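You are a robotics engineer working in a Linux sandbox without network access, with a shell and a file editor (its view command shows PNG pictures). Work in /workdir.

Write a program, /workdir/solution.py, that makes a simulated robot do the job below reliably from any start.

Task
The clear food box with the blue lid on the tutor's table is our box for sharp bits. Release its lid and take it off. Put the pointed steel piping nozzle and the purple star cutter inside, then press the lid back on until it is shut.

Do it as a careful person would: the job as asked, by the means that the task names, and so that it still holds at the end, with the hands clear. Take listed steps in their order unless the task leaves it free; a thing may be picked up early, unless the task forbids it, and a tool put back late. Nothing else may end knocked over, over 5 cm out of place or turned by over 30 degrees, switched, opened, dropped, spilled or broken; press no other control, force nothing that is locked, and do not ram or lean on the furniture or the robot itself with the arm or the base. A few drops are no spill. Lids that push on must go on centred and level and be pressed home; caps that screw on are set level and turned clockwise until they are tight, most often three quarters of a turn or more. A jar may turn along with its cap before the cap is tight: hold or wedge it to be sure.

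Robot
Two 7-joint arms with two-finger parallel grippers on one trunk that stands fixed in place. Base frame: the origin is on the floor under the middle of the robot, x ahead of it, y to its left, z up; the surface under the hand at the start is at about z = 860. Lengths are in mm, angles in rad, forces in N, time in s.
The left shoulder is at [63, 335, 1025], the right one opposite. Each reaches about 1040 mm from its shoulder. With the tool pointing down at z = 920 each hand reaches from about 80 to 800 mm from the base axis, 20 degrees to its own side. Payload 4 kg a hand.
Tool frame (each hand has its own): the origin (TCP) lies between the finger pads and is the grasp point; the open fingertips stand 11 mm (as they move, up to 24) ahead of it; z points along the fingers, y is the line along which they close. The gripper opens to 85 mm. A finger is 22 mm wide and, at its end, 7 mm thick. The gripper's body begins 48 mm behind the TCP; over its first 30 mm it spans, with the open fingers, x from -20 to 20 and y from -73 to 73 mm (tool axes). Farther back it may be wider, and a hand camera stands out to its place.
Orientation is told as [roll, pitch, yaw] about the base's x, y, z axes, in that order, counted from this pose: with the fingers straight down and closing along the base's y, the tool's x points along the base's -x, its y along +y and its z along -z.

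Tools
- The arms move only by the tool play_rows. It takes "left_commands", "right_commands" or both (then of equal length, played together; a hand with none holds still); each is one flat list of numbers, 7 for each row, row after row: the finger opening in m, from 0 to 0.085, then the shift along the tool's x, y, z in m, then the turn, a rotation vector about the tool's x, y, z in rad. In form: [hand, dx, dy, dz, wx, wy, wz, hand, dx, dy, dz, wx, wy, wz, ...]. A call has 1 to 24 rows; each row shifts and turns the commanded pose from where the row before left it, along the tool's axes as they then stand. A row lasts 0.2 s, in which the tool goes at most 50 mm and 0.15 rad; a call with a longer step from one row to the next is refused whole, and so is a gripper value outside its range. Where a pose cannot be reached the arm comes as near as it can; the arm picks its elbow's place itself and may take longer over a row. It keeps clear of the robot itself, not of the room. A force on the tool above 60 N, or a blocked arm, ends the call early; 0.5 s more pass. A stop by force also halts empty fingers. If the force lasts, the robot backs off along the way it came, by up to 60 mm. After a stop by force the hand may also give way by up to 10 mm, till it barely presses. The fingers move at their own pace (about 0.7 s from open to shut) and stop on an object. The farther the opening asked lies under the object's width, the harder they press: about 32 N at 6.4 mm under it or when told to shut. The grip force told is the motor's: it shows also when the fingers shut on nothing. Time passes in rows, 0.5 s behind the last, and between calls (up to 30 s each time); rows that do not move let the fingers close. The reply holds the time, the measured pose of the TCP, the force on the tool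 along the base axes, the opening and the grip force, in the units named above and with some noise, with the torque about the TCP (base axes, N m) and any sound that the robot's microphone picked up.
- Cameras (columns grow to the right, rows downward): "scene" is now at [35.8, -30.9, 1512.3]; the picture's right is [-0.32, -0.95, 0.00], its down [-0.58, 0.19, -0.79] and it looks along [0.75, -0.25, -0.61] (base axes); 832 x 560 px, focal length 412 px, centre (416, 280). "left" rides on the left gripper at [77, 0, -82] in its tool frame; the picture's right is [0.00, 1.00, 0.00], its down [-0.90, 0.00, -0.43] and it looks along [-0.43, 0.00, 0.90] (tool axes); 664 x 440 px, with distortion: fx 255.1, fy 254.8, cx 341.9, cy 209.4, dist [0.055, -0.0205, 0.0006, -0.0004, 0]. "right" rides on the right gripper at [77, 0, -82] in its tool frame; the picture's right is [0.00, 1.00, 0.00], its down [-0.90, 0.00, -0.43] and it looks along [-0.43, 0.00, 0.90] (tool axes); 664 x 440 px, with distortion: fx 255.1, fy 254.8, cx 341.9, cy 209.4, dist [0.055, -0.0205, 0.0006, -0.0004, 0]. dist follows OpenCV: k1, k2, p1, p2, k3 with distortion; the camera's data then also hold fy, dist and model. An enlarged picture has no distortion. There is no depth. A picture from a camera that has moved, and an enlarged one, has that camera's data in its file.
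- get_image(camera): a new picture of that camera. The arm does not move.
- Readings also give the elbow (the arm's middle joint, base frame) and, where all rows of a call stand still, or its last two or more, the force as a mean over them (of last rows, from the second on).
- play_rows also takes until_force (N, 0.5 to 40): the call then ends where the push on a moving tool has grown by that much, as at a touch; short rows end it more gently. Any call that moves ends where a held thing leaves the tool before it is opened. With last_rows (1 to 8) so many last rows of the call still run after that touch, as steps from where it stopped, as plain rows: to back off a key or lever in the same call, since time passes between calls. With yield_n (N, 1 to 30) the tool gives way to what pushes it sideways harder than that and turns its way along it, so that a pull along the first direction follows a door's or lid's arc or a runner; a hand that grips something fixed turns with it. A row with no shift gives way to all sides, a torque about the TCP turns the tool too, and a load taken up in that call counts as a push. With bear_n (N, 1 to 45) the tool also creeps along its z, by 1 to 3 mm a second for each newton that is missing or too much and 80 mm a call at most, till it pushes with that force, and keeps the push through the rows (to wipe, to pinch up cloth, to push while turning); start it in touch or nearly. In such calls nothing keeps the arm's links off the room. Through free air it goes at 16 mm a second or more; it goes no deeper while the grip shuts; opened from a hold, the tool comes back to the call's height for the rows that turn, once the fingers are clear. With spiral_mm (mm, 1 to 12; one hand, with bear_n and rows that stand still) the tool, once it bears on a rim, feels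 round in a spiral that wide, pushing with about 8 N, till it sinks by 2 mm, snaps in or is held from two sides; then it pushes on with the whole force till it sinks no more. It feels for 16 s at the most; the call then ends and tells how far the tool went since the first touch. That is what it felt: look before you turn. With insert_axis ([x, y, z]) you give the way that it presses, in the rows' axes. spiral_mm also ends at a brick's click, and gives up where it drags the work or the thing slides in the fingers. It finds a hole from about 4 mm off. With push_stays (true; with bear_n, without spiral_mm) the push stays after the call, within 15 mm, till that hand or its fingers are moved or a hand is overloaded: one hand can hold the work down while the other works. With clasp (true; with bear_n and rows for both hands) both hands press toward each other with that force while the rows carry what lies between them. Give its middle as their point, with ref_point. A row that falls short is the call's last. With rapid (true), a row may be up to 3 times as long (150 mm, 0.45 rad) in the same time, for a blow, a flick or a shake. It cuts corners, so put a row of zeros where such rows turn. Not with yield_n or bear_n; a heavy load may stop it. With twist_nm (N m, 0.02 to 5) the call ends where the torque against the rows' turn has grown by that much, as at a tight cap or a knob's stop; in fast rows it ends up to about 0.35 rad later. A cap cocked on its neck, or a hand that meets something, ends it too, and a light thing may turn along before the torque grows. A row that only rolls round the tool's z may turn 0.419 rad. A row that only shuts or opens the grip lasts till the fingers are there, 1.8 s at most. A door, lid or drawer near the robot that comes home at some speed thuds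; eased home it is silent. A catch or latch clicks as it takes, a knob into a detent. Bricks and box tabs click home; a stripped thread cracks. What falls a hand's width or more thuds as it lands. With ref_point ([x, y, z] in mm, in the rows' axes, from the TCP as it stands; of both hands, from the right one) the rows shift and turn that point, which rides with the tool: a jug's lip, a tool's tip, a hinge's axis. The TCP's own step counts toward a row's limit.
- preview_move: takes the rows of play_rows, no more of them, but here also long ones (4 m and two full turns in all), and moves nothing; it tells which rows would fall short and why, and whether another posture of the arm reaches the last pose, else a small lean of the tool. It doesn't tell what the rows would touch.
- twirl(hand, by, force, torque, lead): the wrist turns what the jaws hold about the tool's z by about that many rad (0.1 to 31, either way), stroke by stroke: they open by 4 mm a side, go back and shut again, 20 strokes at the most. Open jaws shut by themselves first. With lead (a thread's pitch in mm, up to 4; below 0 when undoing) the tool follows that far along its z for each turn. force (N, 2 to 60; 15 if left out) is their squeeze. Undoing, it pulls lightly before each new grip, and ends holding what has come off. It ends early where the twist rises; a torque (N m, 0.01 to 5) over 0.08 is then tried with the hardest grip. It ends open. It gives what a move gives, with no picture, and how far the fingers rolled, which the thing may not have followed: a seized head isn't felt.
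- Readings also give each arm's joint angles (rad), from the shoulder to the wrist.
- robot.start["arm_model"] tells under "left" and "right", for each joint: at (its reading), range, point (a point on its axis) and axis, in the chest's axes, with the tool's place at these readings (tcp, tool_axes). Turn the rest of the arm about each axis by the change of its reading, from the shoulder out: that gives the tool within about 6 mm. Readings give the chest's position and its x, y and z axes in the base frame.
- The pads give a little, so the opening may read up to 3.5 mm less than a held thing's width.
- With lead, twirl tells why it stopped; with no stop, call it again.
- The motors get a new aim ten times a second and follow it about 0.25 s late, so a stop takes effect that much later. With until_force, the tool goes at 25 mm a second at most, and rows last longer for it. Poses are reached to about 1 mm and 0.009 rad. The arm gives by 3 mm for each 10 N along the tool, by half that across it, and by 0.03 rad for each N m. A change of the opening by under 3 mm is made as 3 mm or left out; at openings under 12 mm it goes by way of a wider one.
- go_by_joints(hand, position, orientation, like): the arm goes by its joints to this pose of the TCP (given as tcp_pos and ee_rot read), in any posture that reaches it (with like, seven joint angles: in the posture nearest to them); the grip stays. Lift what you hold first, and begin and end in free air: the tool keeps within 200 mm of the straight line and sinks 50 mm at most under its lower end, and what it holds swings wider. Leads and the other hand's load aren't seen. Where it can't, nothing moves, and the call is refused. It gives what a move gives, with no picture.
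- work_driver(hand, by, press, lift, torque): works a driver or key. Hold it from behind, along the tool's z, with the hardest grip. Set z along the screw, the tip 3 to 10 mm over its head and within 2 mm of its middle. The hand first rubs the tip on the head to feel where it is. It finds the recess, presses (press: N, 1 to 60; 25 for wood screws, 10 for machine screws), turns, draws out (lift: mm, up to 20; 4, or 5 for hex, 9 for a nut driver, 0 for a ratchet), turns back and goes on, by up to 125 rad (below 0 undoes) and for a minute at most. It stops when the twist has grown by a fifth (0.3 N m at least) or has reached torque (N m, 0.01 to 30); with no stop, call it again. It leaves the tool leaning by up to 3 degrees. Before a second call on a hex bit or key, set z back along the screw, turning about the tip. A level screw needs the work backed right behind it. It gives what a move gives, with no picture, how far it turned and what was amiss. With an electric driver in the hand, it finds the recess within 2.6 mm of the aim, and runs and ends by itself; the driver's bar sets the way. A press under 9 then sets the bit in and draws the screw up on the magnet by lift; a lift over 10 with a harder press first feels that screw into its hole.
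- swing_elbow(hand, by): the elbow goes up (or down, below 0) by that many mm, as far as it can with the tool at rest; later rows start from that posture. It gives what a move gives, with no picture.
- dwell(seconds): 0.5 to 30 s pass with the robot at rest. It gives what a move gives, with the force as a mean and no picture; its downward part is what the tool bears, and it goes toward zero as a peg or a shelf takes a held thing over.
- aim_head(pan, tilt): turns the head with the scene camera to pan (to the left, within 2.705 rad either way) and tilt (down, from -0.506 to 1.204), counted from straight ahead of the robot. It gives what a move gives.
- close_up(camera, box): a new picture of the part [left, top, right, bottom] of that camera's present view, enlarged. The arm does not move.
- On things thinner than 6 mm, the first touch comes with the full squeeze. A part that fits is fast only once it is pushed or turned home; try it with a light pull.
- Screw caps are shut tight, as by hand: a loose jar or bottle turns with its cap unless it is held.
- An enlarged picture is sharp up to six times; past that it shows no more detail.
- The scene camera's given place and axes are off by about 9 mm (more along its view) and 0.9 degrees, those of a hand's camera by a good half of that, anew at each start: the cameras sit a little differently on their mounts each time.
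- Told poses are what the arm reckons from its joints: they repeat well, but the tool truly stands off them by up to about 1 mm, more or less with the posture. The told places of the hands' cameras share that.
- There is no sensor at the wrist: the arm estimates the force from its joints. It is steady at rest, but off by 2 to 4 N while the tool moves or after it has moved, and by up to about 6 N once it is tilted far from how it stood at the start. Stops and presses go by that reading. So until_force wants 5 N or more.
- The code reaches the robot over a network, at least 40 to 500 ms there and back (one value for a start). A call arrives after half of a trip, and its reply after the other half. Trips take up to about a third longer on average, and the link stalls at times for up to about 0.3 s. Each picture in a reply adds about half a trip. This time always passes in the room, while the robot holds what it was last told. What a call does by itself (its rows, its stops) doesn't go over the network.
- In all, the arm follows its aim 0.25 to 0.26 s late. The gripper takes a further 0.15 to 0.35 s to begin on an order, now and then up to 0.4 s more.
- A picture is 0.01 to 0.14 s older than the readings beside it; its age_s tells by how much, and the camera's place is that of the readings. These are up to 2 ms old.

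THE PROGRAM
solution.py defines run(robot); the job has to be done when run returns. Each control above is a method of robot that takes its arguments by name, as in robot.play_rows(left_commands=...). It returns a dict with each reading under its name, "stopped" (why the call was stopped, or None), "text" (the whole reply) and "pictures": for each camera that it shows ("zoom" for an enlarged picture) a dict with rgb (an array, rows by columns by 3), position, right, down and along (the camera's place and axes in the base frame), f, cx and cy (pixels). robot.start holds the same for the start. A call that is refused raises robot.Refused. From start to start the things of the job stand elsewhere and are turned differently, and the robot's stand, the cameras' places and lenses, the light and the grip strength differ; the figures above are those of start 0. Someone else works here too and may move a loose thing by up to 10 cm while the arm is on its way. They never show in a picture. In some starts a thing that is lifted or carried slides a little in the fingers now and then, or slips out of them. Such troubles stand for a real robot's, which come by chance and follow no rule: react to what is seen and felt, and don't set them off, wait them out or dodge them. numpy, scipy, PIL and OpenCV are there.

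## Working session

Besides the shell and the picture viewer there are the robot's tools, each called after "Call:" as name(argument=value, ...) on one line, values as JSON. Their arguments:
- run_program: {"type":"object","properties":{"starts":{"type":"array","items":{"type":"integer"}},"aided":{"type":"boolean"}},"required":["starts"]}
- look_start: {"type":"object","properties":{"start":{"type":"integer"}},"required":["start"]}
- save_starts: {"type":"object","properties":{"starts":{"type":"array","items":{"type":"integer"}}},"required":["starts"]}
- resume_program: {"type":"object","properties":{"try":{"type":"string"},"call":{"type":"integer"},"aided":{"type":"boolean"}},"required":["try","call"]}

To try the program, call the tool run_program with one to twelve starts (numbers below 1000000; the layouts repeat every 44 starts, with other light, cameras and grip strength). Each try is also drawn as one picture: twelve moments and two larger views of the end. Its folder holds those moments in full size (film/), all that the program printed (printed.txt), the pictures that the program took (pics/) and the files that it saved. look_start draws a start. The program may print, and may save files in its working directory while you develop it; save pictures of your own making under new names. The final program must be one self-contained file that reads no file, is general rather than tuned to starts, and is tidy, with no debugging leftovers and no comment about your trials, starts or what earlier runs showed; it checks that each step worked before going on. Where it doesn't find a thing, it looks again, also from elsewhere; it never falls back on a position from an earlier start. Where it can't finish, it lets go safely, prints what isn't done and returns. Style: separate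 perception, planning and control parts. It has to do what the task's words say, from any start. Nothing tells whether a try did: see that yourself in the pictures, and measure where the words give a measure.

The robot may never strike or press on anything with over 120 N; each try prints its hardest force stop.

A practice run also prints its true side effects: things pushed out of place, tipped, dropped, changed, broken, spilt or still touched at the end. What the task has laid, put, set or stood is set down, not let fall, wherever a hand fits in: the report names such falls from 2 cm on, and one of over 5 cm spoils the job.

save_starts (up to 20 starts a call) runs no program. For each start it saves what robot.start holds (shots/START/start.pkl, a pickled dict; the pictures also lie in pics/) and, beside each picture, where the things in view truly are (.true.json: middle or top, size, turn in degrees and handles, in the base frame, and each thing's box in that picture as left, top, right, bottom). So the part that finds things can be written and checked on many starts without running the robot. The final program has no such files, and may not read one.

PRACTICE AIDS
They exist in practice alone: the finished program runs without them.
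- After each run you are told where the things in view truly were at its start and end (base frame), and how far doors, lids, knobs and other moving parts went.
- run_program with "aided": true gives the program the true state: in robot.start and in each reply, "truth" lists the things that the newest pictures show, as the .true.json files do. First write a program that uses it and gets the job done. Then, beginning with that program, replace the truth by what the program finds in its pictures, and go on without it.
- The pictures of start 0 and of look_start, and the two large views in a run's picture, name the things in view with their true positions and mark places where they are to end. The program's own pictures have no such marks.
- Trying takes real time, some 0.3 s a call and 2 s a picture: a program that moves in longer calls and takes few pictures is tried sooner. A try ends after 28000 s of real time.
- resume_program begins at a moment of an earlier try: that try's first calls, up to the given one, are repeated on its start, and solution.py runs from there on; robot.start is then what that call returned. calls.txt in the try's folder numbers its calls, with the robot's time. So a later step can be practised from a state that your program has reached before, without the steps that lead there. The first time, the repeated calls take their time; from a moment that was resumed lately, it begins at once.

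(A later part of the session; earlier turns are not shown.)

```bash
cd /workdir; cat src/b_perception.py
```

```text
# =====================================================================================
# Perception
# =====================================================================================

class View:
    """A picture without distortion or colour cast, and the pose of its camera."""

    def __init__(self, camera, picture, mount, table):
        self.camera = camera
        self.f = float(picture['f'])
        self.centre = np.array([picture['cx'], picture['cy']]) - 0.5
        self.rgb = np.asarray(picture['rgb'], np.float32)
        if picture.get('dist') is not None:
            ideal = np.array([[self.f, 0, self.centre[0]], [0, self.f, self.centre[1]], [0, 0, 1]])
            lens = ideal.copy()
            lens[1, 1] = picture.get('fy', self.f)
            self.rgb = cv2.undistort(self.rgb, lens, np.array(picture['dist'], float), None, ideal)
        self.size = np.array(self.rgb.shape[1::-1])
        axes = np.column_stack([picture['right'], picture['down'], picture['along']])
        self.told = pose(picture['position'], Rotation.from_matrix(axes).as_matrix())
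        self.pose = self.told @ mount
        self.rgb /= self.colour_cast(table)
        logs = np.log(cv2.GaussianBlur(self.rgb, (0, 0), 0.7) + 15)
        self.red = logs[..., 0] - logs[..., 1]
        self.blue = logs[..., 2] - logs[..., 1]

    def colour_cast(self, table):
        """The tint of the grey table top."""
        grid = cuboid(np.linspace(-0.7, 0.9, 70) * TABLE_HALF[0],
                      np.linspace(-0.8, 0.8, 120) * TABLE_HALF[1], [0])
        colours = self.sample(self.rgb, apply(table, grid)[None])[0] + 1
        tints = colours / colours[:, 1:2]
        grey = (colours[:, 1] > 70) & (colours.max(1) < 250) & (np.abs(np.log(tints)).max(1) < 0.17)
        return np.median(tints[grey], 0) if grey.sum() > 20 else np.ones(3, np.float32)

    def pixels(self, in_camera):
        return self.centre + self.f * in_camera[..., :2] / np.maximum(in_camera[..., 2:], 1.0)

    def project(self, points):
        return self.pixels(apply(inverse(self.pose), points))

    def shows(self, points):
        pixels = self.project(points)
        return ((pixels >= 0) & (pixels < self.size - 1)).all(-1)

    def ray(self, pixel):
        direction = self.pose[:3, :3] @ np.r_[(pixel - self.centre) / self.f, 1]
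        return self.pose[:3, 3], direction / np.linalg.norm(direction)

    def sample(self, image, points):
        pixels = self.project(points).astype(np.float32)
        return cv2.remap(image, pixels[..., 0], pixels[..., 1], cv2.INTER_LINEAR)

    def mask(self, shape, T):
        """Where a shape at this pose lies in the picture."""
        mask = np.zeros(self.rgb.shape[:2], np.float32)
        for part in shape:
            part = apply(inverse(self.pose) @ T, part)
            if (part[:, 2] > 20).any():
                pixels = np.clip(self.pixels(part[part[:, 2] > 20]), -1e4, 1e4)
                cv2.fillConvexPoly(mask, cv2.convexHull(pixels.round().astype(np.int32)), 1.0)
        return mask


def ramp(values, low, high):
    return np.clip((values - low) / (high - low), 0, 1).astype(np.float32)


def lid_colour(view):
    return ramp(view.blue - view.red, 0.05, 0.14) * ramp(view.red, 0.0, -0.03)


def star_colour(view):
    return (ramp(view.blue, 0.05, 0.18) * ramp(view.red, -0.02, 0.04)
            * ramp(view.blue - view.red, -0.03, 0.04))


def icing_colour(view):
    return (ramp(view.red, 0.04, 0.15) * ramp(view.blue, -0.04, 0.02)
            * ramp(view.red - view.blue, 0.0, 0.06) * ramp(view.rgb[..., 0], 40, 70))


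def tan_colour(view):
    return ramp(view.red - view.blue, 0.07, 0.2) * ramp(view.blue, -0.02, -0.06)


def dark_colour(view):
    return ramp(view.rgb.max(-1), 120, 70)


def centroid(image):
    moments = cv2.moments(image)
    return np.array([moments['m10'], moments['m01']]) / max(moments['m00'], 1e-6)


def rounded_distance(points, half_length, half_width, radius):
    """Signed distance in the plane from a rounded rectangle."""
    x = np.abs(points[..., 0]) - (half_length - radius)
    y = np.abs(points[..., 1]) - (half_width - radius)
    return np.hypot(np.maximum(x, 0), np.maximum(y, 0)) + np.minimum(np.maximum(x, y), 0) - radius


def plane_grid(half, step):
    xs, ys = (np.arange(-int(h / step), int(h / step) + 1) * step for h in half)
    return np.stack([*np.meshgrid(xs, ys, indexing='ij'), np.zeros((len(xs), len(ys)))], -1)


def patch_scores(view, colour, table, z, outline, bands, step, yaw=0.0):
    """For each place on the table, how well a colour fills an outline at height z and ends there.

    bands are two ranges of distance from the outline: the one to be filled and the one to be free.
    """
    grid = plane_grid(TABLE_HALF + 100, step)
    chart = view.sample(colour, apply(table @ shift(z=z), grid))
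    cells = plane_grid([np.hypot(*outline[:2]) + bands[1][1]] * 2, step)
    distance = rounded_distance(apply(turn(z=-yaw), cells), *outline)
    inside, outside = ((distance >= low) & (distance <= high) for low, high in bands)
    kernel = (inside / inside.sum() - outside / outside.sum()).astype(np.float32)
    on_table = rounded_distance(grid, *TABLE_HALF, 0) < 25 - 0.8 * outline[1]
    return on_table * cv2.filter2D(chart, -1, kernel, borderType=cv2.BORDER_CONSTANT)


def peaks(scores, table, step, least, count=1):
    """The best few places that score at least so much, as poses on the table."""
    grid = plane_grid(TABLE_HALF + 100, step)
    places = []
    while len(places) < count and scores.max() >= least:
        top = grid[scores >= scores.max() - 1e-3]
        place = top[len(top) // 2]
        places.append(table @ shift(*place))
        scores = np.where(np.linalg.norm(grid - place, axis=-1) < 50, 0, scores)
    return places


def find_table(view, guess):
    """The table top, from where it ends against the wooden floor."""
    step = 5.0
    grid = plane_grid(TABLE_HALF + 350, step)
    cells = plane_grid(TABLE_HALF + 60, step)
    distance = rounded_distance(cells, *TABLE_HALF, 0)
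    free_edges = cells[..., 0] > 100 - TABLE_HALF[0]
    kernel = (np.sign(distance) * (np.abs(distance) < 50) * free_edges).astype(np.float32)
    floor = ramp(view.red - view.blue, 0.12, 0.3)
    found = []
    for yaw in np.radians(np.arange(-20, 20.1, 0.5)):
        frame = guess @ turn(z=yaw)
        scores = cv2.filter2D(view.sample(floor, apply(frame, grid)), -1, kernel,
                              borderType=cv2.BORDER_CONSTANT) / (kernel > 0).sum()
        found.append((scores.max(), frame @ shift(*grid.reshape(-1, 3)[scores.argmax()])))
    score, table = max(found, key=lambda entry: entry[0])
    return table if score > 0.25 else None


def find_cake(view, table):
    """The cake, by its black board and the bluish tier on it."""
    board = patch_scores(view, dark_colour(view), table, 12, (122,) * 3, [(-18, -3), (6, 22)], 3.0)
    bluish = ramp(view.blue - view.red, 0.03, 0.1)
    tier = patch_scores(view, bluish, table, 70, (95,) * 3, [(-95, -10), (100, 110)], 3.0)
    return next(iter(peaks(board * ramp(tier, 0, 0.3), table, 3.0, 0.1)), None)


def find_cookie(view, table):
    scores = patch_scores(view, tan_colour(view), table, 6, (35,) * 3, [(-35, -4), (6, 16)], 2.0)
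    return next(iter(peaks(scores, table, 2.0, 0.45)), None)


def off_cake(view, scene):
    if scene.cake is None:
        return np.float32(1)
    return 1 - view.mask(CAKE_SHAPE[1:], scene.cake)


def along_polygon(corners, spacing):
    """Evenly spaced points round a polygon, and the number of the side that each lies on."""
    sides = np.roll(corners, -1, 0) - corners
    ends = np.r_[0, np.cumsum(np.linalg.norm(sides, axis=1))]
    along = np.arange(spacing / 2, ends[-1], spacing)
    side = np.searchsorted(ends, along) - 1
    return corners[side] + sides[side] * ((along - ends[side]) / np.diff(ends)[side])[:, None], side


def outline_samples(view, shape, T, spacing=2.0, covers=()):
    """Points of a shape that lie on its outline in the picture, and the outline's normals there.

    covers are further parts that only hide some of the outline.
    """
    to_camera = inverse(view.pose) @ T
    hulls = []
    for part in (*shape, *covers):
        pixels = view.pixels(apply(to_camera, part))
        order = cv2.convexHull(pixels.astype(np.float32), returnPoints=False)[:, 0]
        sides = np.roll(pixels[order], -1, 0) - pixels[order]
        normals = sides[:, ::-1] * [1, -1] / (np.linalg.norm(sides, axis=1, keepdims=True) + 1e-9)
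        hulls.append((part[order], normals, (pixels[order] * normals).sum(1)))
    all_points, all_normals = [], []
    for corners, normals, _ in hulls[:len(shape)]:
        points, side = along_polygon(corners, spacing)
        just_outside = view.pixels(apply(to_camera, points)) + 0.3 * normals[side]
        free = np.all([(just_outside @ n.T - d).max(1) > 0 for _, n, d in hulls], 0)
        all_points.append(points[free])
        all_normals.append(normals[side][free])
    return np.vstack(all_points), np.vstack(all_normals)


def profiles(image, pixels, normals, offsets):
    """The image along each normal; not a number outside the picture."""
    grid = (pixels[:, None] + offsets[:, None] * normals[:, None]).astype(np.float32)
    return cv2.remap(image, grid[..., 0], grid[..., 1], cv2.INTER_LINEAR, borderValue=np.nan)


def steepest_fall(image, pixels, normals, reach):
    """How far out along each normal the image falls most steeply, and how steeply."""
    offsets = np.arange(-reach - 1, reach + 1.01, 0.5)
    values = profiles(image, pixels, normals, offsets)
    fall = np.nan_to_num(values[:, :-2] - values[:, 2:])
    peak = fall[:, 1:-1].argmax(1) + 1
    before, top, after = (fall[np.arange(len(peak)), peak + k] for k in (-1, 0, 1))
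    fine = np.clip((after - before) / np.maximum(2 * top - before - after, 1e-6), -2, 2)
    return offsets[peak + 1] + 0.25 * fine, top


@dataclass
class Sighting:
    """A shape fitted to a picture: its pose, and the outline points that support it."""
    view: View
    pose: np.ndarray
    points: np.ndarray
    normals: np.ndarray
    pixels: np.ndarray
    support: float


ON_A_LEVEL = np.array([100, 100, 1e-3, 1e-5, 1e-5, 1.0])
ANYHOW = np.array([100, 100, 20, 0.15, 0.15, 1.0])


def fit_outline(view, image, samples, guess, freedom, reach):
    """Move a thing from a guess, as far as freedom lets it, until its outline lies on the edges.

    samples gives the outline's points and normals for a pose; the image falls along the normals.
    """
    T = guess
    scale = view.f / np.linalg.norm(view.pose[:3, 3] - guess[:3, 3])
    for span in np.maximum(np.array([1, 1, 0.6, 0.35, 0.2, 0, 0]) * reach * scale, max(2.0, 1.5 * scale)):
        points, normals = samples(T)
        to_camera = inverse(view.pose) @ T
        local = apply(to_camera, points)
        pixels, depth = view.pixels(local), np.maximum(local[:, 2:], 1.0)
        offsets, fall = steepest_fall(image, pixels, normals, span)
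        edge = fall > max(3.0, 0.3 * np.percentile(fall, 85))
        slope = np.column_stack([normals, -(normals * local[:, :2] / depth).sum(1)])
        slope = slope * view.f / depth @ to_camera[:3, :3]
        jacobian = np.hstack([slope, np.cross(points, slope)])
        strayed, step = step_of(inverse(guess) @ T), np.zeros(6)
        for width in (span, span / 2, span / 3, span / 4):
            weights = edge / (1 + ((offsets - jacobian @ step) / width) ** 2) ** 2
            step = np.linalg.solve(jacobian.T @ (jacobian * weights[:, None]) + np.diag(freedom ** -2),
                                   jacobian.T @ (weights * offsets) - strayed / freedom ** 2)
        T = T @ nudge(step)
    good = edge & (np.abs(offsets - jacobian @ step) < max(1.0, scale))
    found = pixels + offsets[:, None] * normals
    return Sighting(view, T, points[good], normals[good], found[good], good.mean())


def fit_lid(view, guess, freedom):
    """Glare may pale the lid and the table may look bluish, so the fit is tried in several ways."""
    blueness = cv2.GaussianBlur(np.maximum(view.rgb[..., 2] - view.rgb[..., 0], -3), (0, 0), 0.7)
    pale, deep = (level * np.tanh(blueness / level) for level in (22, 60))
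    samples = partial(outline_samples, view, LID_SHAPE, covers=LID_FLAPS)
    roughs = [fit_outline(view, image, samples, guess, freedom, reach).pose
              for image, reach in ((pale, 12.0), (deep, 12.0), (pale, 4.0))]
    return max((fit_outline(view, deep, samples, rough, freedom, 2.0) for rough in roughs),
               key=lambda sighting: sighting.support)


def spot_lid(view, scene, z):
    """Roughly where the lid is, if its skirt is about z over the table."""
    blue = lid_colour(view) * off_cake(view, scene)
    yaws = np.radians(np.arange(0, 180, 6))
    scores = [patch_scores(view, blue, scene.table, z + 10, (85, 49, 29), [(-49, -3), (6, 26)], 4.0, yaw)
              for yaw in yaws]
    best = np.argmax(np.max(scores, (1, 2)))
    places = peaks(scores[best], scene.table, 4.0, 0.3)
    return places[0] @ upright(0, 0, z, yaws[best]) if places else None


def line_chart(view, frame, half, step):
    """The fine lines in a level plane, as complex numbers with twice their normal's angle.

    Faint lines count as much as strong ones, and dark or coloured things do not count.
    """
    grey = view.rgb.mean(-1)
    plain = (grey > 0.4 * np.percentile(grey, 70)) & (np.abs(view.red - view.blue) < 0.15)
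    plain = cv2.erode(plain.astype(np.float32), np.ones((7, 7)))
    places = apply(frame, plane_grid(half, step))
    scale = view.f / np.linalg.norm(view.pose[:3, 3] - frame[:3, 3])
    lightness = cv2.GaussianBlur(np.log(grey + 15), (0, 0), max(0.7, 0.5 * step * scale))
    along_x, along_y = np.gradient(view.sample(lightness, places), step)
    slope = along_x + 1j * along_y
    return slope ** 2 / (np.abs(slope) ** 2 + 0.006 ** 2) * view.sample(plain, places)


def band_scores(chart, outline, width, step, yaw):
    """For each place, how well lines run along a band inside an outline, and not just outside it."""
    distance = rounded_distance(apply(turn(z=-yaw), plane_grid([92, 92], step)), *outline)
    band = ramp(distance, 1, -0.5) * ramp(distance, -width - 1, -width + 0.5)
    beyond = (distance > 2) & (distance < 6)
    along_x, along_y = np.gradient(distance, step)
    kernel = (along_x + 1j * along_y) ** 2 * (band / band.sum() - 0.5 * beyond / beyond.sum())
    return sum(cv2.matchTemplate(part(chart).astype(np.float32), part(kernel).astype(np.float32), cv2.TM_CCORR)
               for part in (np.real, np.imag))


def spot_box(view, guess, reach, swing, step):
    """The clear box within reach and swing of a guess, by the lines of its flange, and a score."""
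    chart = line_chart(view, guess @ shift(z=FLANGE_Z), [reach + 92] * 2, step)
    places = plane_grid([reach] * 2, step)
    best = guess, 0.0
    for yaw in np.linspace(-swing, swing, 2 * int(swing * 50 / step) + 1):
        scores = band_scores(chart, FLANGE, FLANGE_WIDTH, step, yaw)
        if scores.max() > best[1]:
            best = guess @ upright(*places.reshape(-1, 3)[scores.argmax()], yaw), scores.max()
    return best


def spot_stars(view, scene, least, count=1):
    """The places that look most like the star."""
    purple = star_colour(view) * off_cake(view, scene)
    scores = patch_scores(view, purple, scene.table, STAR_HEIGHT / 2, (27,) * 3, [(-27, -2), (10, 22)], 2.0)
    return peaks(scores, scene.table, 2.0, least, count)


def fit_star(view, rough, shape):
    """Turn a shape until it covers the purple blob near a rough pose best, then fit its outline."""
    around = view.mask([cuboid([-45, 45], [-45, 45], [0, 40])], rough)
    contours = cv2.findContours((star_colour(view) * around > 0.4).astype(np.uint8),
                                cv2.RETR_EXTERNAL, cv2.CHAIN_APPROX_SIMPLE)[0]
    blob = cv2.drawContours(np.zeros_like(around), contours, -1, 1.0, cv2.FILLED)
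    middle = at_height(view.ray(centroid(blob)), rough[2, 3] + np.vstack(shape)[:, 2].mean())
    guesses = [upright(*middle[:2], rough[2, 3], yaw) for yaw in np.radians(np.arange(0, 180, 6))]
    guess = min(guesses, key=lambda T: np.abs(view.mask(shape, T) - blob).sum())
    purple = 100 * np.clip(view.blue, 0, 0.35)
    return fit_outline(view, purple, partial(outline_samples, view, shape, spacing=1.5), guess, ON_A_LEVEL, 4.0)


def spot_icings(view, scene, least, count=1):
    """The rays to what looks most like the pink icing on the nozzle."""
    pink = icing_colour(view) * off_cake(view, scene)
    scores = patch_scores(view, pink, scene.table, 22, (8,) * 3, [(-8, 0), (14, 24)], 2.0)
    return [view.ray(icing_middle(view, place)) for place in peaks(scores, scene.table, 2.0, least, count)]


def icing_middle(view, place):
    """The middle of the icing's outline. Bright light leaves only a trace of its colour."""
    near, around = (view.mask([cuboid([-half, half], [-half, half], [8, 36])], place) > 0 for half in (18, 30))
    red, blue = (cv2.GaussianBlur(tint, (0, 0), 1) - np.median(tint[around]) for tint in (view.red, view.blue))
    count, patches, facts, _ = cv2.connectedComponentsWithStats(np.uint8(near & (red > 0.04) & (blue > -0.02)))
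    if count == 1:
        return view.project(place[:3, 3] + ICING_Z * UP)
    areas = facts[1:, cv2.CC_STAT_AREA]
    outline = cv2.convexHull(cv2.findNonZero(np.uint8(np.r_[False, areas > 0.1 * areas.max()][patches])))
    return centroid(cv2.fillConvexPoly(np.zeros(patches.shape, np.float32), outline, 1.0))


def lying_nozzle(view, icing):
    """The pose of a nozzle on its side: the steel cone runs from the icing where the picture is busy."""
    grey = np.log(view.rgb.mean(-1) + 15)
    scale = view.f / np.linalg.norm(view.pose[:3, 3] - icing)
    busy = np.abs(grey - cv2.GaussianBlur(grey, (0, 0), 4 * scale)) * (1 - icing_colour(view))
    cone = filled((-14, 4), (-8, 8), (10, 10), 1.0)
    poses = [upright(*icing[:2], TABLE_Z, yaw) @ shift(x=-LYING_ICING_X)
             for yaw in np.radians(np.arange(0, 360, 4))]
    scores = np.array([view.sample(busy, apply(T, cone)[None]).mean() for T in poses])
    weights = np.maximum(scores - 0.7 * scores.max(), 0) * [T[:3, 0] @ poses[scores.argmax()][:3, 0] > 0.6
                                                            for T in poses]
    x, y, _ = weights @ np.array(poses)[:, :3, 0]
    return upright(*icing[:2], TABLE_Z, np.arctan2(y, x)) @ shift(x=-LYING_ICING_X)


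def at_height(ray, z):
    origin, direction = ray
    return origin + direction * (z - origin[2]) / direction[2]


def meeting_point(rays):
    """The point nearest to all rays, and how far it lies from the farthest."""
    across = [np.eye(3) - np.outer(direction, direction) for _, direction in rays]
    point = np.linalg.lstsq(sum(across), sum(a @ ray[0] for a, ray in zip(across, rays)), rcond=None)[0]
    return point, max(np.linalg.norm(a @ (point - ray[0])) for a, ray in zip(across, rays))


def solve_mount(sightings, lid, lid_spread, mount_spread, pixel_spread=1.0):
    """How a camera truly sits on its mount, from its sightings of the shut lid.

    Returns the mount's correction, the lid's pose and the misfit in pixels.
    """
    spread = np.r_[mount_spread, lid_spread, np.tile([0.3] * 3 + [0.002] * 3, len(sightings))]

    def unpack(values):
        values = values * spread
        return nudge(values[:6]), lid @ upright(*values[6:8], 0, values[8]), values[9:].reshape(-1, 6)

    def misfits(values, wobbly=True):
        mount, lid_pose, wobbles = unpack(values)
        errors = []
        for sighting, wobble in zip(sightings, wobbles):
            same_way = sighting.pose[:3, 0] @ lid[:3, 0] > 0
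            camera = sighting.view.told @ mount @ nudge(wobble * wobbly)
            local = apply(inverse(camera) @ lid_pose @ turn(z=0 if same_way else np.pi), sighting.points)
            errors.append(((sighting.view.pixels(local) - sighting.pixels) * sighting.normals).sum(1))
        return np.concatenate(errors)

    best = least_squares(lambda values: np.r_[misfits(values) / pixel_spread, values], np.zeros(len(spread))).x
    return *unpack(best)[:2], np.sqrt(np.mean(misfits(best, wobbly=False) ** 2))



class Eyes:
    """Takes pictures and finds the things in them: roughly in a wide one, then in an enlarged one."""

    def __init__(self, body, scene):
        self.body, self.scene = body, scene
        self.mounts = {camera: np.eye(4) for camera in ('scene', *HANDS)}

    def look(self, camera):
        picture = self.body.call('get_image', camera=camera)['pictures'][camera]
        return View(camera, picture, self.mounts[camera], self.scene.table)

    def enlarge(self, view, T, half_sizes):
        """A close-up of a block around a pose."""
        pixels = view.project(apply(T, cuboid(*[(-half, half) for half in half_sizes])))
        low, high = pixels.min(0), pixels.max(0)
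        half = view.size * np.clip(((high - low) / view.size).max() / 2, 1 / 12, 1 / 2)
        if half[0] > 0.4 * view.size[0]:
            return view
        middle = np.clip((low + high) / 2, half, view.size - half)
        box = [int(round(edge)) for edge in (*(middle - half), *(middle + half))]
        picture = self.body.call('close_up', camera=view.camera, box=box)['pictures']['zoom']
        return View(view.camera, picture, self.mounts[view.camera], self.scene.table)

    def lid(self, view, z, freedom):
        """A sighting of the lid, whose skirt is about z over the table, or None."""
        guesses = [T for T in (self.scene.lid, spot_lid(view, self.scene, z)) if T is not None]
        if not guesses:
            return None
        rough = max((fit_lid(view, guess, freedom) for guess in guesses), key=lambda fit: fit.support).pose
        sighting = fit_lid(self.enlarge(view, raised(rough, 5), (105, 65, 15)), rough, freedom)
        return sighting if sighting.support > 0.5 else None

    def box(self, view, last):
        """The pose of the open box, where it last was unless it shows better nearby, or None."""
        around = self.enlarge(view, raised(last, RIM_Z), (200, 170, 0))
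        here, here_score = spot_box(around, last, 6, 0.06, 1.0)
        there, there_score = spot_box(around, last, 120, 0.7, 1.0)
        if there_score > max(0.29, 1.2 * here_score):
            here = there
        elif here_score < 0.22:
            return None
        return spot_box(self.enlarge(view, raised(here, RIM_Z), (94, 58, 0)), here, 3, 0.035, 0.25)[0]

    def star(self, view, z):
        """The pose of the star, which rests z over the table, and whether it is tipped; or None."""
        for rough in spot_stars(view, self.scene, 0.03, 3):
            near = self.enlarge(view, raised(rough, 20), (45, 45, 20))
            for place in spot_stars(near, self.scene, 0.12):
                flat, tipped = (fit_star(near, raised(place, z), shape) for shape in (STAR_SHAPE, TIPPED_STAR_SHAPE))
                best = max(flat, tipped, key=lambda sighting: sighting.support)
                if best.support > 0.4:
                    return best.pose, best is tipped
        return None

    def icing(self, view):
        """A close-up of the nozzle and the ray to its icing, or None."""
        doubtful = None
        for rough in spot_icings(view, self.scene, 0.05, 3):
            near = self.enlarge(view, pose(at_height(rough, TABLE_Z + 22)), (42, 42, 10))
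            for ray in spot_icings(near, self.scene, 0.55):
                return near, ray
            for ray in spot_icings(near, self.scene, 0.33):
                doubtful = doubtful or (near, ray)
        return doubtful
```

```bash
cd /workdir; cat src/c_planning.py
```

```text
# =====================================================================================
# Planning
# =====================================================================================

WIDE_OPEN = 85.0
WRIST_BEHIND_TCP = 309.5
STOWED = np.array([-0.7, 0.1, 0.0, 1.2, 0.0, 1.7, 0.0])
CARRY_Z = 84.0
PINCH_DIP = 0.6
LID_JAWS = 29.0


class Arm:
    """The kinematics of one arm, for many postures at a time."""

    def __init__(self, start, hand):
        model = start['arm_model'][hand]
        chest = pose(start['chest position'], np.array(start['chest axes']).T)
        self.at, self.range = np.array(model['at']), np.array(model['range'])
        self.points = apply(chest, np.array(model['point']))
        axes = np.array(model['axis']) @ chest[:3, :3].T
        self.axes = axes / np.linalg.norm(axes, axis=1, keepdims=True)
        self.cross = np.cross(np.eye(3), self.axes[:, None])
        self.tool = chest @ pose(model['tcp'], np.array(model['tool_axes']).T)
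        self.shoulder = np.r_[self.points[0, :2], self.points[1, 2]]

    def forward(self, postures):
        """The tool's poses, and a point on each joint's axis with that axis."""
        T = np.tile(np.eye(4), (len(postures), 1, 1))
        joint = T.copy()
        points, axes = [], []
        for point, axis, cross, angle in zip(self.points, self.axes, self.cross, (postures - self.at).T):
            points.append(T[:, :3, :3] @ point + T[:, :3, 3])
            axes.append(T[:, :3, :3] @ axis)
            angle = angle[:, None, None]
            joint[:, :3, :3] = np.eye(3) + np.sin(angle) * cross + (1 - np.cos(angle)) * (cross @ cross)
            joint[:, :3, 3] = point - joint[:, :3, :3] @ point
            T = T @ joint
        return T @ self.tool, np.stack(points, 1), np.stack(axes, 1)

    def track(self, postures, goals, rounds, free=np.ones(7)):
        """Least joint motion towards the goals. Returns the postures and which ones got there."""
        for _ in range(rounds):
            tools, points, axes = self.forward(postures)
            turns = Rotation.from_matrix(goals[:, :3, :3] @ tools[:, :3, :3].swapaxes(1, 2)).as_rotvec()
            errors = np.hstack([(goals - tools)[:, :3, 3] / 300, turns])
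            slopes = np.concatenate([np.cross(axes, tools[:, None, :3, 3] - points) / 300, axes], 2)
            slopes *= free[:, None]
            damped = slopes.swapaxes(1, 2) @ slopes + 1e-3 * np.eye(6)
            steps = (slopes @ np.linalg.solve(damped, errors[..., None]))[..., 0]
            postures = postures + steps / np.maximum(1, np.abs(steps).max(1, keepdims=True) / 0.5)
        return postures, np.linalg.norm(errors, axis=1) < 0.01

    def postures_for(self, goals):
        """Six postures for each goal: three places of the elbow, the wrist either way round."""
        toward = wrist_of(goals) - self.shoulder
        seeds = np.tile([0, 0.5, 0, 1.3, 0, 1.1, 0], (len(goals), 3, 1))
        seeds[..., 0] = np.arctan2(toward[:, 1], toward[:, 0])[:, None] * self.axes[0, 2]
        seeds[..., 2] = [-0.5, 0, 0.5]
        seeds, goals = seeds.reshape(-1, 7), np.repeat(goals, 3, 0)
        roll = self.forward(seeds)[0][:, :3, :3].swapaxes(1, 2) @ goals[:, :3, :3]
        seeds[:, 6] = np.arctan2(roll[:, 1, 0] - roll[:, 0, 1], roll[:, 0, 0] + roll[:, 1, 1])
        seeds[:, 6] *= np.sign(self.axes[6] @ self.tool[:3, 2])
        postures = self.track(seeds, goals, 18, free=np.array([1, 1, 0, 1, 1, 1, 1]))[0]
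        flipped = postures * [1, 1, 1, 1, 1, -1, 1] + [0, 0, 0, 0, np.pi, 0, np.pi]
        return (np.stack([postures, flipped], 1).reshape(-1, 6, 7) + np.pi) % (2 * np.pi) - np.pi

    def links(self, postures):
        """Middles of balls that fill the upper arm and the forearm."""
        points = self.forward(postures.reshape(-1, 7))[1]
        share = np.linspace(0, 1, 6)[:, None]
        balls = [points[:, None, a] * (1 - share) + points[:, None, b] * share for a, b in [(2, 3), (3, 5)]]
        return np.concatenate(balls, 1).reshape(*postures.shape[:-1], -1, 3)

    def strain(self, paths):
        """How awkward each path of postures is; endless where it comes to a joint's stop."""
        slack = np.minimum(paths - self.range[:, 0], self.range[:, 1] - paths).min((1, 2))
        wrist_bend = np.abs(paths[..., 5]).min(1)
        travel = np.abs(np.diff(paths, axis=1)).sum((1, 2))
        cost = (2 * np.exp(-slack / 0.15) + 1.5 * np.exp(-wrist_bend / 0.15) + 0.04 * travel
                + 0.2 * np.abs(paths[..., 2]).max(1))
        return np.where(slack > 0.07, cost, np.inf)


def wrist_of(tools):
    return tools[..., :3, 3] - WRIST_BEHIND_TCP * tools[..., :3, 2]


def fingertip_ahead(opening):
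    return np.sqrt(57 ** 2 - (opening / 2 - 6) ** 2) - 32.7


def hand_balls(opening):
    """The gripper, its camera and the wrist, as rows of x, y, z and radius in the tool's frame."""
    half, tip = opening / 2, fingertip_ahead(opening)
    rungs = [(11, half, half + 7, tip), (11, half, half + 7, tip - 7)]
    rungs += [(11 + 3 * (back > 30), half, half + 13.5, tip - back) for back in (12, 19, 26, 33, 40)]
    rungs += [(14, half + 4, half + 23, tip - 45), (19, half + 6, half + 32.5, tip - 50),
              (19, 30, half / 2 + 50, tip / 2 - 60), (19, 30, max(66, half + 28), -70), (19, 30, 58, -92)]
    finger = np.vstack([cuboid([-x, 0, x], [inner, outer], [z]) for x, inner, outer, z in rungs])
    points = np.vstack([finger, finger * [1, -1, 1],
                        filled((-20, 20), (-30, 30), (-92, -48), 22),
                        filled((64, 97), (-14, 14), (-119, -80), 20),
                        filled((-55, -30), (-20, 20), (-126, -87), 25),
                        filled((40, 78), (-46, 46), (-173, -139), 35)])
    wrist = [[0, 0, -z, 42 + 6 * (z > 180)] for z in (125, 160, 200, 240, 280, 310)]
    return np.vstack([np.pad(points, ((0, 0), (0, 1))), wrist])


def body_balls(name, scene):
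    """A carried thing, in its own frame."""
    if name == 'lid':
        points = np.vstack([filled((-70, 70), (-49, 49), (0, 17), 18),
                            filled((-86, 86), (-25, 25), (-10, 10), 22)])
    elif name == 'star':
        points = np.vstack(TIPPED_STAR_SHAPE if name in scene.tipped else STAR_SHAPE)
    elif name in scene.tipped:
        points = np.vstack([cuboid([-14, 8], [-11, 11], [0, 22]), cuboid([30], [-5, 5], [0, 12])])
    else:
        points = np.vstack([rounded_outline(12, 12, 12, z, 2) for z in (0, 25)] + [[0, 0, 46]])
    return np.pad(points, ((0, 0), (0, 1)))


def slab(half_length, half_width, radius, low, high, x=0.0):
    def distance(points):
        side = rounded_distance(points - np.float32([x, 0, 0]), half_length, half_width, radius)
        cap = np.maximum(points[..., 2] - high, low - points[..., 2])
        return np.hypot(np.maximum(side, 0), np.maximum(cap, 0)) + np.minimum(np.maximum(side, cap), 0)
    return distance


def drum(radius, high):
    return slab(radius, radius, radius, -50, high)


def box_walls(points):
    """Distance to everything under the rim that is not the inside of the open box."""
    flare = 6 * np.clip(points[..., 2] / RIM_Z, 0, 1)
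    side, cap = flare - rounded_distance(points, 69, 32.5, 17), points[..., 2] - RIM_Z
    return np.hypot(np.maximum(side, 0), np.maximum(cap, 0)) + np.minimum(np.maximum(side, cap), 0)


def obstacles(scene, other_arm=None):
    """For each thing: its pose, the distance functions of its parts, and the berth it is given."""
    standing = [drum(12, 6), drum(10.5, 18), drum(8.5, 44)]
    nozzle = [slab(23, 12, 8, -50, 24, x=8)] if 'nozzle' in scene.tipped else standing
    star = slab(STAR_RADIUS, 10, 1, -50, 50) if 'star' in scene.tipped else drum(STAR_RADIUS, STAR_HEIGHT)
    things = {
        'table': (scene.table, [lambda points: points[..., 2]], 0),
        'rail': (scene.table, [slab(14, 510, 0, -50, 88, x=-290), slab(40, 125, 0, -50, 30, x=-240),
                               slab(24, 125, 0, -50, 75, x=-256)], 12),
        'trunk': (shift(x=-40), [slab(140, 130, 60, 0, 1700)], 0),
        'cake': (scene.cake, [drum(122, 20), drum(102, 190), drum(70, 265)], 14),
        'cookie': (scene.cookie, [drum(36, 9)], 4),
        'box': (scene.box, [slab(74, 38, 20, -50, 28), slab(81, 45, 25, 28, RIM_Z)], 2),
        'walls': (scene.box, [box_walls], 0),
        'lid': (scene.lid, [slab(86, 49, 27, -10, 17)], 2),
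        'star': (scene.star, [star], 2),
        'nozzle': (scene.nozzle, nozzle, 2),
    }
    if other_arm is not None:
        balls = [lambda points, ball=ball: np.linalg.norm(points - ball[:3], axis=-1) - ball[3]
                 for ball in other_arm]
        things['arm'] = (pose(), balls, 10)
    return {name: entry for name, entry in things.items() if entry[0] is not None}


def clearances(things, middles, radii):
    """For each thing, the room left between it and each set of balls. middles: sets x balls x 3."""
    rooms = []
    for T, parts, berth in things:
        local = apply(inverse(T).astype(np.float32), middles.astype(np.float32).reshape(-1, 3))
        distance = np.min([part(local) for part in parts], 0).reshape(middles.shape[:2])
        rooms.append((distance - radii).min(1) - berth)
    return np.array(rooms)


def swept(tools, balls):
    """The balls of a body at each of its poses. tools: sets x poses x 4 x 4."""
    middles = balls[:, :3] @ tools[..., :3, :3].swapaxes(-1, -2) + tools[..., None, :3, 3]
    return middles.reshape(len(tools), -1, 3), np.tile(balls[:, 3], tools.shape[1])


@dataclass
class Leg:
    """One straight stretch of a route."""
    opening: float
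    near: tuple = ()
    steps: int = 2
    loaded: bool = False
    in_box: bool = False


@dataclass
class Plan:
    hand: str
    poses: np.ndarray
    postures: np.ndarray
    cost: float
    choice: int
    grip: np.ndarray = None
    spot: np.ndarray = None


@dataclass
class Grips:
    """The ways to take a thing, in its own frame.

    Each way has four tool poses: to look from, close by, gripping, and drawn back after letting
    go. turns are the turns that leave the thing looking the same.
    """
    ways: np.ndarray
    costs: np.ndarray
    turns: np.ndarray
    opening: float
    width: float
    release: float


def top_grips(contact, overlap, headings, symmetry, opening, width, tilts, look_rolls=(0.0,)):
    """Grips from above, leaning about the line along which the fingers close."""
    ways, costs = [], []
    for heading, tilt, roll in itertools.product(headings, tilts, look_rolls):
        tool = shift(*contact) @ aim(heading, np.pi / 2 - tilt) @ shift(z=overlap - fingertip_ahead(width))
        ways.append([tool @ shift(z=-100) @ turn(z=roll), tool @ shift(z=-50), tool, raised(tool, CARRY_Z)])
        costs.append(5 * tilt ** 2 - 0.4 * tilt)
    turns = np.array([turn(z=k * 2 * np.pi / symmetry) for k in range(symmetry)])
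    return Grips(np.array(ways), np.array(costs), turns, opening, width, width + 6)


def pinch_pose(roll):
    """The tool across the lid's long edge: one finger under the skirt, one on the rim."""
    tool = shift(y=-LID_HALF_WIDTH) @ aim(np.pi / 2, PINCH_DIP) @ shift(x=10.3, z=-18.3)
    return tool @ turn(z=roll)


def grips_for(name, scene):
    tilts = np.array([-0.45, -0.3, -0.15, 0, 0.15, 0.25, 0.35, 0.45, 0.55])
    both_ways, stereo = (0, np.pi), (-0.9, 0.9)
    if name == 'star' and name in scene.tipped:
        return top_grips((0, 0, 33), 9, both_ways, 2, 42, STAR_HEIGHT, tilts)
    if name == 'star':
        between_two_tips = (STAR_RADIUS * np.cos(STAR_PITCH), 0, 14)
        return top_grips(between_two_tips, 4.5, both_ways, 5, 70, 52, tilts)
    if name == 'nozzle' and name in scene.tipped:
        return top_grips((0, 0, 10), 5.5, both_ways, 1, 40, 19, tilts[1:-2] * 0.8, stereo)
    if name == 'nozzle':
        return top_grips((0, 0, 22), 0, (0,), 18, 38, 15, tilts, stereo)
    ways = []
    for roll in (-np.pi / 2, np.pi / 2):
        tool = pinch_pose(roll)
        beside = shift(y=-20, z=2) @ tool
        ways.append([beside @ shift(z=-75), beside, tool, beside])
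    return Grips(np.array(ways), np.zeros(2), np.array([turn(), turn(z=np.pi)]), 22, 21, 22)


class Planner:
    """Chooses, for each step, a hand and a route that it can reach and that keeps clear."""

    def __init__(self, start, posture_of):
        self.arms = {hand: Arm(start, hand) for hand in HANDS}
        self.posture_of = posture_of

    def crowding(self, hand, routes, legs, things, load=None):
        """How tight each route is for the hand and its load; endless if it collides or is too far."""
        stretch = np.linalg.norm(wrist_of(routes) - self.arms[hand].shoulder, axis=-1)
        costs = np.exp((np.minimum(stretch.max(1), 730) - 722) / 14)
        costs[(stretch.max(1) > 727) | (stretch.min(1) < 275)] = np.inf
        for k, leg in enumerate(legs):
            open_ = np.flatnonzero(np.isfinite(costs))
            if not len(open_):
                break
            tools = stations(routes[open_, k], routes[open_, k + 1], leg.steps)
            skipped = (*leg.near, 'box' if leg.in_box else 'walls')
            around = [entry for name, entry in things.items() if name not in skipped]
            room = clearances(around, *swept(tools, hand_balls(leg.opening)))
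            if leg.loaded:
                balls, in_tool = load
                beside = [entry for name, entry in things.items() if name not in (*skipped, 'table')]
                room = np.vstack([room, clearances(beside, *swept(tools @ in_tool[open_, None], balls))])
            costs[open_] += np.where(room.min(0) < 0, np.inf, np.exp(-np.abs(room) / 5).sum(0))
        return costs

    def choose(self, hand, routes, costs, legs, things, load=None, from_here=False):
        """The best route that the arm can follow, or None. The cheap ones are tried first."""
        arm, now = self.arms[hand], self.posture_of(hand)
        order = np.argsort(costs)[:min(np.isfinite(costs).sum(), 600)]
        around = [things[name] for name in ('table', 'rail', 'trunk', 'cake', 'arm') if name in things]
        for batch in np.split(order, range(60, len(order), 60)):
            batch_load = load and (load[0], load[1][batch])
            totals = costs[batch] + self.crowding(hand, routes[batch], legs, things, batch_load)
            batch, totals = batch[np.isfinite(totals)], totals[np.isfinite(totals)]
            if not len(batch):
                continue
            postures = np.tile(now, (len(batch), 1, 1))
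            if not from_here:
                postures = arm.postures_for(routes[batch, 0])
            batch, totals = (np.repeat(values, postures.shape[1]) for values in (batch, totals))
            postures, reached = arm.track(postures.reshape(-1, 7), routes[batch, 0], 3)
            path, marks = [postures], [0]
            for k, leg in enumerate(legs):
                for goals in stations(routes[batch, k], routes[batch, k + 1], 2 * leg.steps).swapaxes(0, 1)[1:]:
                    postures, arrived = arm.track(postures, goals, 3)
                    reached &= arrived
                    path.append(postures)
                marks.append(len(path) - 1)
            path = np.stack(path, 1)
            room = clearances(around, arm.links(path[:, ::2]).reshape(len(path), -1, 3), 55).min(0)
            totals = totals + arm.strain(path) + np.exp(-np.abs(room) / 20)
            totals += 0.12 * np.abs(path[:, 0] - now).max(1)
            totals[~reached | (room < 0)] = np.inf
            best = totals.argmin()
            if np.isfinite(totals[best]):
                return Plan(hand, routes[batch[best]], path[best, marks], totals[best], batch[best])
        return None

    def way(self, hand, goal, opening, scene, other_arm=None):
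        """Postures through which the empty hand can go by its joints to a goal posture."""
        arm, now = self.arms[hand], self.posture_of(hand)
        things = [entry for name, entry in obstacles(scene, other_arm).items() if name != 'walls']
        up = np.array([0, -1, 0, 0, 0, 0, 0])
        middle = (now + goal) / 2
        options = [[]] + [[middle + lift * up] for lift in (0.15, 0.3, 0.5)]
        options += [[now + lift * up, goal + lift * up] for lift in (0.2, 0.4, 0.6)] + [[STOWED]]
        rooms = []
        for option in options:
            stops = [now, *option, goal]
            path = np.vstack([np.linspace(a, b, 20) for a, b in zip(stops, stops[1:])])
            room = np.minimum(clearances(things, *swept(arm.forward(path)[0][:, None], hand_balls(opening))),
                              clearances(things, arm.links(path), 55)).min(0)
            if room.min() > min(30, 0.85 * room[0], 0.85 * room[-1], room[0] - 1, room[-1] - 1):
                return stops[1:]
            rooms.append((room.min(), stops[1:]))
        room, stops = max(rooms, key=lambda entry: entry[0])
        return stops if room > 5 else None

    def views(self, scene, target, stances, hands=HANDS):
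        """Poses that point a hand at a target, one for each stance: a distance and a roll."""
        routes, costs = [], []
        for heading, dip in itertools.product(np.radians(np.arange(-180, 180, 15)), (0.6, 0.8, 1.0, 1.15, 1.3)):
            tool = shift(*target) @ aim(heading, dip)
            routes.append([tool @ shift(z=-distance) @ turn(z=roll) for distance, roll in stances])
            costs.append(3 * (dip - 1.15) ** 2 + 0.1 * abs(heading))
        routes = np.array(routes)
        legs = [Leg(WIDE_OPEN, steps=4)] * len(stances)
        routes, things = np.concatenate([routes, routes[:, -1:]], 1), obstacles(scene)
        for name, (T, parts, berth) in things.items():
            things[name] = T, parts, berth + 20
        return best_of(self.choose(hand, routes, costs + self.crowding(hand, routes, legs, things), legs, things)
                       for hand in hands)

    def hold(self, scene, hand):
        """The route on which a hand takes the box low down at one end. spot: where the box then is."""
        routes, costs, boxes = [], [], []
        for end, askew, dip in itertools.product((0, np.pi), np.arange(-4, 5) * 0.05, (0.45, 0.52)):
            fingertips = scene.box @ turn(z=end) @ shift(x=-48) @ turn(z=askew)
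            tool = fingertips @ shift(z=16) @ aim(0, dip) @ shift(z=-fingertip_ahead(77))
            routes.append([raised(tool @ shift(z=-85), 35), tool @ shift(z=-65), tool])
            costs.append(6 * abs(askew) + 3 * (dip - 0.45))
            boxes.append(fingertips @ shift(x=48) @ turn(z=-end))
        legs = [Leg(WIDE_OPEN), Leg(WIDE_OPEN, ('box', 'lid', 'table'), 4)]
        plan = self.choose(hand, np.array(routes), np.array(costs), legs, obstacles(scene))
        return plan and replace(plan, spot=boxes[plan.choice])

    def pinch(self, scene, hand, other_arm):
        """The route on which a hand takes the shut lid by its edge and lifts it."""
        seats = scene.lid @ np.array([turn(), turn(), turn(z=np.pi), turn(z=np.pi)])
        grips = np.array([pinch_pose(roll) for roll in (-np.pi / 2, np.pi / 2)] * 2)
        tools = seats @ grips
        routes = np.stack([tools @ shift(z=-80), tools @ shift(z=-45), tools, *(unhooking(seats) @ grips)], 1)
        legs = [Leg(60), Leg(40, ('box', 'lid'), 3)] + [Leg(21, ('box', 'lid'), 1)] * 3
        plan = self.choose(hand, routes, np.zeros(len(grips)), legs, obstacles(scene, other_arm))
        return plan and replace(plan, grip=grips[plan.choice])

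    def arm_balls(self, hand, posture):
        """A coarse body of one arm, for the other one to keep clear of."""
        arm = self.arms[hand]
        tool = arm.forward(posture[None])[0][0]
        body = np.array([[0, y, z, 22] for y in (-52, 52) for z in (-5, -35, -65)]
                        + [[0, 0, -80, 42], [80, 0, -100, 28], [50, -25, -156, 35], [50, 25, -156, 35]]
                        + [[0, 0, -z, 48] for z in (130, 190, 250)], float)
        body[:, :3] = apply(tool, body[:, :3])
        return np.vstack([body, np.pad(arm.links(posture), ((0, 0), (0, 1)), constant_values=55)])

    def opening(self, scene):
        """The plans of the hand that holds the box and of the one that lifts the lid, or None."""
        pairs = []
        for holder, lifter in (HANDS, HANDS[::-1]):
            hold = self.hold(scene, holder)
            if hold:
                held = replace(scene, box=hold.spot, lid=raised(hold.spot, LID_SHUT_Z))
                pinch = self.pinch(held, lifter, self.arm_balls(holder, hold.postures[-1]))
                if pinch:
                    pairs.append((hold, pinch))
        return min(pairs, key=lambda pair: pair[0].cost + pair[1].cost, default=None)

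    def transfer(self, scene, name, spots, spot_costs, to_box=False, hands=HANDS, held=None):
        """The route that takes a thing and sets it on one of the spots.

        Its poses: look, close by, grip, lifted, over the spot, set down, drawn back. With held (the
        tool's pose in the thing's frame) the hand has the thing already and starts where it is.
        """
        grips, thing = grips_for(name, scene), getattr(scene, name)
        if held is not None:
            way = grips.ways[np.abs(grips.ways[:, 2, :3, :3] - held[:3, :3]).sum((1, 2)).argmin()]
            ways = np.array([[held, held, held, way[3] @ inverse(way[2]) @ held]])
            grips = replace(grips, ways=ways, costs=np.zeros(1), turns=np.eye(4)[None])
        things = obstacles(replace(scene, **{name: None}))
        if name == 'lid':
            things = {other: entry for other, entry in things.items()
                      if other not in SHARP_BITS or not over_box(scene, entry[0])}
        from_box = ('box',) if name == 'lid' and over_box(scene, thing, 60) else ()
        onto_box = ('box',) if name == 'lid' and to_box else ()
        in_box = to_box and name != 'lid'
        pick_legs = [Leg(grips.opening, from_box, 2), Leg(grips.opening, ('table', *from_box), 3),
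                     Leg(grips.width, ('table', *from_box), 2, True)]
        if held is not None:
            pick_legs = [Leg(grips.width, tuple(set(things) - {'trunk'}), 1)] * 3
        place_legs = [Leg(grips.release, ('table', *onto_box), 3, True, in_box),
                      Leg(grips.release, ('table', *onto_box), 1, False, in_box)]
        legs = pick_legs + [Leg(grips.width, (), 8, True)] + place_legs

        picks = (thing @ grips.turns)[:, None, None] @ grips.ways[:, :3]
        lifted = raised(picks[:, :, 2:], TABLE_Z + CARRY_Z - thing[2, 3])
        picks = np.concatenate([picks, lifted], 2)
        places = spots[:, None, None] @ grips.ways[:, [2, 2, 3]]
        places[:, :, 0, 2, 3] += TABLE_Z + CARRY_Z - spots[:, None, 2, 3]
        if onto_box:
            places[:, :, 0] = hooking(spots)[0][:, None] @ grips.ways[:, 2]
        turning = np.arccos(np.clip((thing @ grips.turns)[:, :3, 0] @ spots[:, :3, 0].T, -1, 1))
        body, in_tool = body_balls(name, scene), np.linalg.inv(grips.ways[:, 2])

        def part_costs(hand, parts, part_legs):
            load = body, np.tile(in_tool, (len(parts), 1, 1))
            flat = parts.reshape(-1, *parts.shape[2:])
            return self.crowding(hand, flat, part_legs, things, load).reshape(parts.shape[:2])

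        plans = []
        for hand in hands:
            pick_costs = part_costs(hand, picks, pick_legs) + grips.costs
            if not np.isfinite(pick_costs).any():
                continue
            place_costs = part_costs(hand, places[:, :, 1:], [replace(place_legs[0], steps=1, loaded=not in_box)])
            costs = (pick_costs[:, None] + place_costs + spot_costs[:, None]
                     + np.where(turning < 2.8, 0.2 * turning, np.inf)[..., None])
            side, spot, way = np.unravel_index(np.argsort(costs, axis=None)[:600], costs.shape)
            routes = np.concatenate([picks[side, way], places[spot, way]], 1)
            plan = self.choose(hand, routes, costs[side, spot, way], legs, things,
                               (body, in_tool[way]), held is not None)
            if plan:
                plans.append(replace(plan, grip=grips.ways[way[plan.choice], 2], spot=spots[spot[plan.choice]]))
        return best_of(plans)

    def into_box(self, scene, name, hands=HANDS, held=None):
        """The route into the box; where the hand does not fit down to the floor, as deep as it does."""
        spots, costs = spots_in_box(scene, name)
        for short in (0, 7, 14):
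            plan = self.transfer(scene, name, raised(spots, short), costs, True, hands, held)
            if plan:
                return plan
        return None

    def press(self, scene):
        """The route on which shut fingers come down on the middle of the lid."""
        routes, costs = [], []
        for heading, tilt in itertools.product(np.radians(np.arange(-180, 180, 20)), (0, 0.15, 0.3, 0.45, 0.6)):
            tool = shift(*scene.lid[:3, 3]) @ shift(z=LID_DISH_Z) @ aim(heading, np.pi / 2 - tilt)
            tool = tool @ shift(z=-fingertip_ahead(0))
            routes.append([raised(tool @ shift(z=-85), 20), raised(tool, 20), raised(tool, -5)])
            costs.append(4 * (tilt - 0.15) ** 2)
        routes, legs, things = np.array(routes), [Leg(0), Leg(0, ('box', 'lid'))], obstacles(scene)
        return best_of(self.choose(hand, routes, costs + self.crowding(hand, routes, legs, things), legs, things)
                       for hand in HANDS)


def best_of(plans):
    return min(filter(None, plans), key=lambda plan: plan.cost, default=None)


def over_box(scene, T, margin=0.0):
    """Whether a thing's origin lies within the box's opening, seen from above."""
    return rounded_distance(apply(inverse(scene.box), T[:3, 3]), 75, 39, 20) < margin


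def other_hand(hand):
    return HANDS[1 - HANDS.index(hand)]


def lid_is_parked(scene):
    return scene.lid[2, 3] < TABLE_Z + LID_PARKED_Z + 15 and tilt_of(scene.lid) < 0.12


def lid_is_seated(scene, leeway):
    """Whether the lid lies on the box, nowhere more than so much higher than when it is shut."""
    corners = apply(scene.lid, cuboid([-60, 60], [-35, 35], [0]))
    heights = corners[:, 2] - TABLE_Z - LID_SHUT_Z
    return over_box(scene, scene.lid) and heights.min() > -10 and heights.max() < leeway


def lid_jaws_shift(tool):
    """The shift that keeps the lower finger in its place when the jaws open from the lid's edge."""
    return shift(y=np.sign(tool[2, 1]) * (LID_JAWS - 21) / 2)


def hinged(seat, stages):
    """Poses of the lid near a seat. Each stage: its gripped edge's y and z from there, and its tilt."""
    return np.array([seat @ shift(y=y - 46, z=z) @ turn(x=tilt) @ shift(y=46) for y, z, tilt in stages])


def unhooking(seat):
    """The lid's way off the box: far edge up, drawn back until the finger clears the rim, lifted."""
    return hinged(seat, [(0, 5, 0.27), (-8, 5, 0.27), (-8, 33, 0.27)])


def hooking(seat):
    """The lid's way onto the box: over it, near edge down, pushed snug, level, seated.

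    The lid has next to no play. It keeps pushing the box a little, which centres the box under it.
    """
    return hinged(seat, [(-8, 31, 0.27), (-8, 1.5, 0.27), (2, 1.5, 0.27), (7, 2.5, -0.02), (8, 0, -0.02)])


def under_skirt(lid, tool):
    """The pose in which the open jaws' lower finger lies under the skirt, as low as a table lets it."""
    place = np.sign(apply(inverse(lid), tool[:3, 3])[1]) * (LID_HALF_WIDTH + 3.5)
    return pose(apply(lid, np.array([0, place, 20.5])), tool[:3, :3])


def spots_in_box(scene, name):
    """The nozzle goes to an end, which leaves the middle to the star and the wider grip on it."""
    if name == 'lid':
        rows = [(0, 0, LID_RESTING_Z, yaw, 0) for yaw in (0, np.pi)]
    elif name == 'star':
        rows = [(x, y, BOX_FLOOR_Z, side * np.pi / 2 + askew, 0) for x in (-16, -12, -7, 0, 7, 12, 16)
                for y in (-5, 0, 5) for side in (-1, 1) for askew in (-0.12, 0, 0.12)]
    else:
        rows = [(end * x, y, BOX_FLOOR_Z, quarter * np.pi / 2 + askew, abs(50 - x) / 8) for end in (-1, 1)
                for x in (30, 36, 41, 46, 50) for y in (-14, 0, 14) for quarter in range(4)
                for askew in (-0.35, 0, 0.35)]
    return np.array([scene.box @ upright(*row[:4]) for row in rows]), np.array([row[4] for row in rows], float)


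def spots_on_table(scene, name, near=None, keep_free=None):
    """Free places for a thing; the nearer, and the more room they leave around others, the better."""
    thing = getattr(scene, name)
    reach, z = (75, LID_PARKED_Z) if name == 'lid' else (28, 0.0)
    yaws = yaw_of(thing) + np.arange(-3, 4) * 0.35 if name == 'lid' else np.radians(np.arange(0, 360, 45))
    places = apply(scene.table, plane_grid(TABLE_HALF - reach - 30, 35.0).reshape(-1, 3))
    others = obstacles(replace(scene, **{name: None}))
    rooms = {other: clearances([others[other]], places[:, None] + 10 * UP, reach)[0]
             for other in others if other not in ('table', 'walls')}
    costs = np.linalg.norm(places - (thing if near is None else near)[:3, 3], axis=1) / 200
    for other, room in rooms.items():
        wanted = {'star': 70, 'nozzle': 70, 'box': 45 if name == 'lid' else 80, 'cake': 60}.get(other, 15)
        costs += np.where(room < 5, np.inf, 4 * np.maximum(1 - room / wanted, 0))
    if keep_free is not None:
        low = keep_free[keep_free[:, 2] < TABLE_Z + 70, :2]
        costs[np.linalg.norm(places[:, None, :2] - low, axis=-1).min(1) < reach + 25] = np.inf
    best = np.argsort(costs)[:min(np.isfinite(costs).sum(), 400 // len(yaws))]
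    spots = [upright(*place[:2], TABLE_Z + z, yaw) for place in places[best] for yaw in yaws]
    return np.array(spots), np.repeat(costs[best], len(yaws))
```

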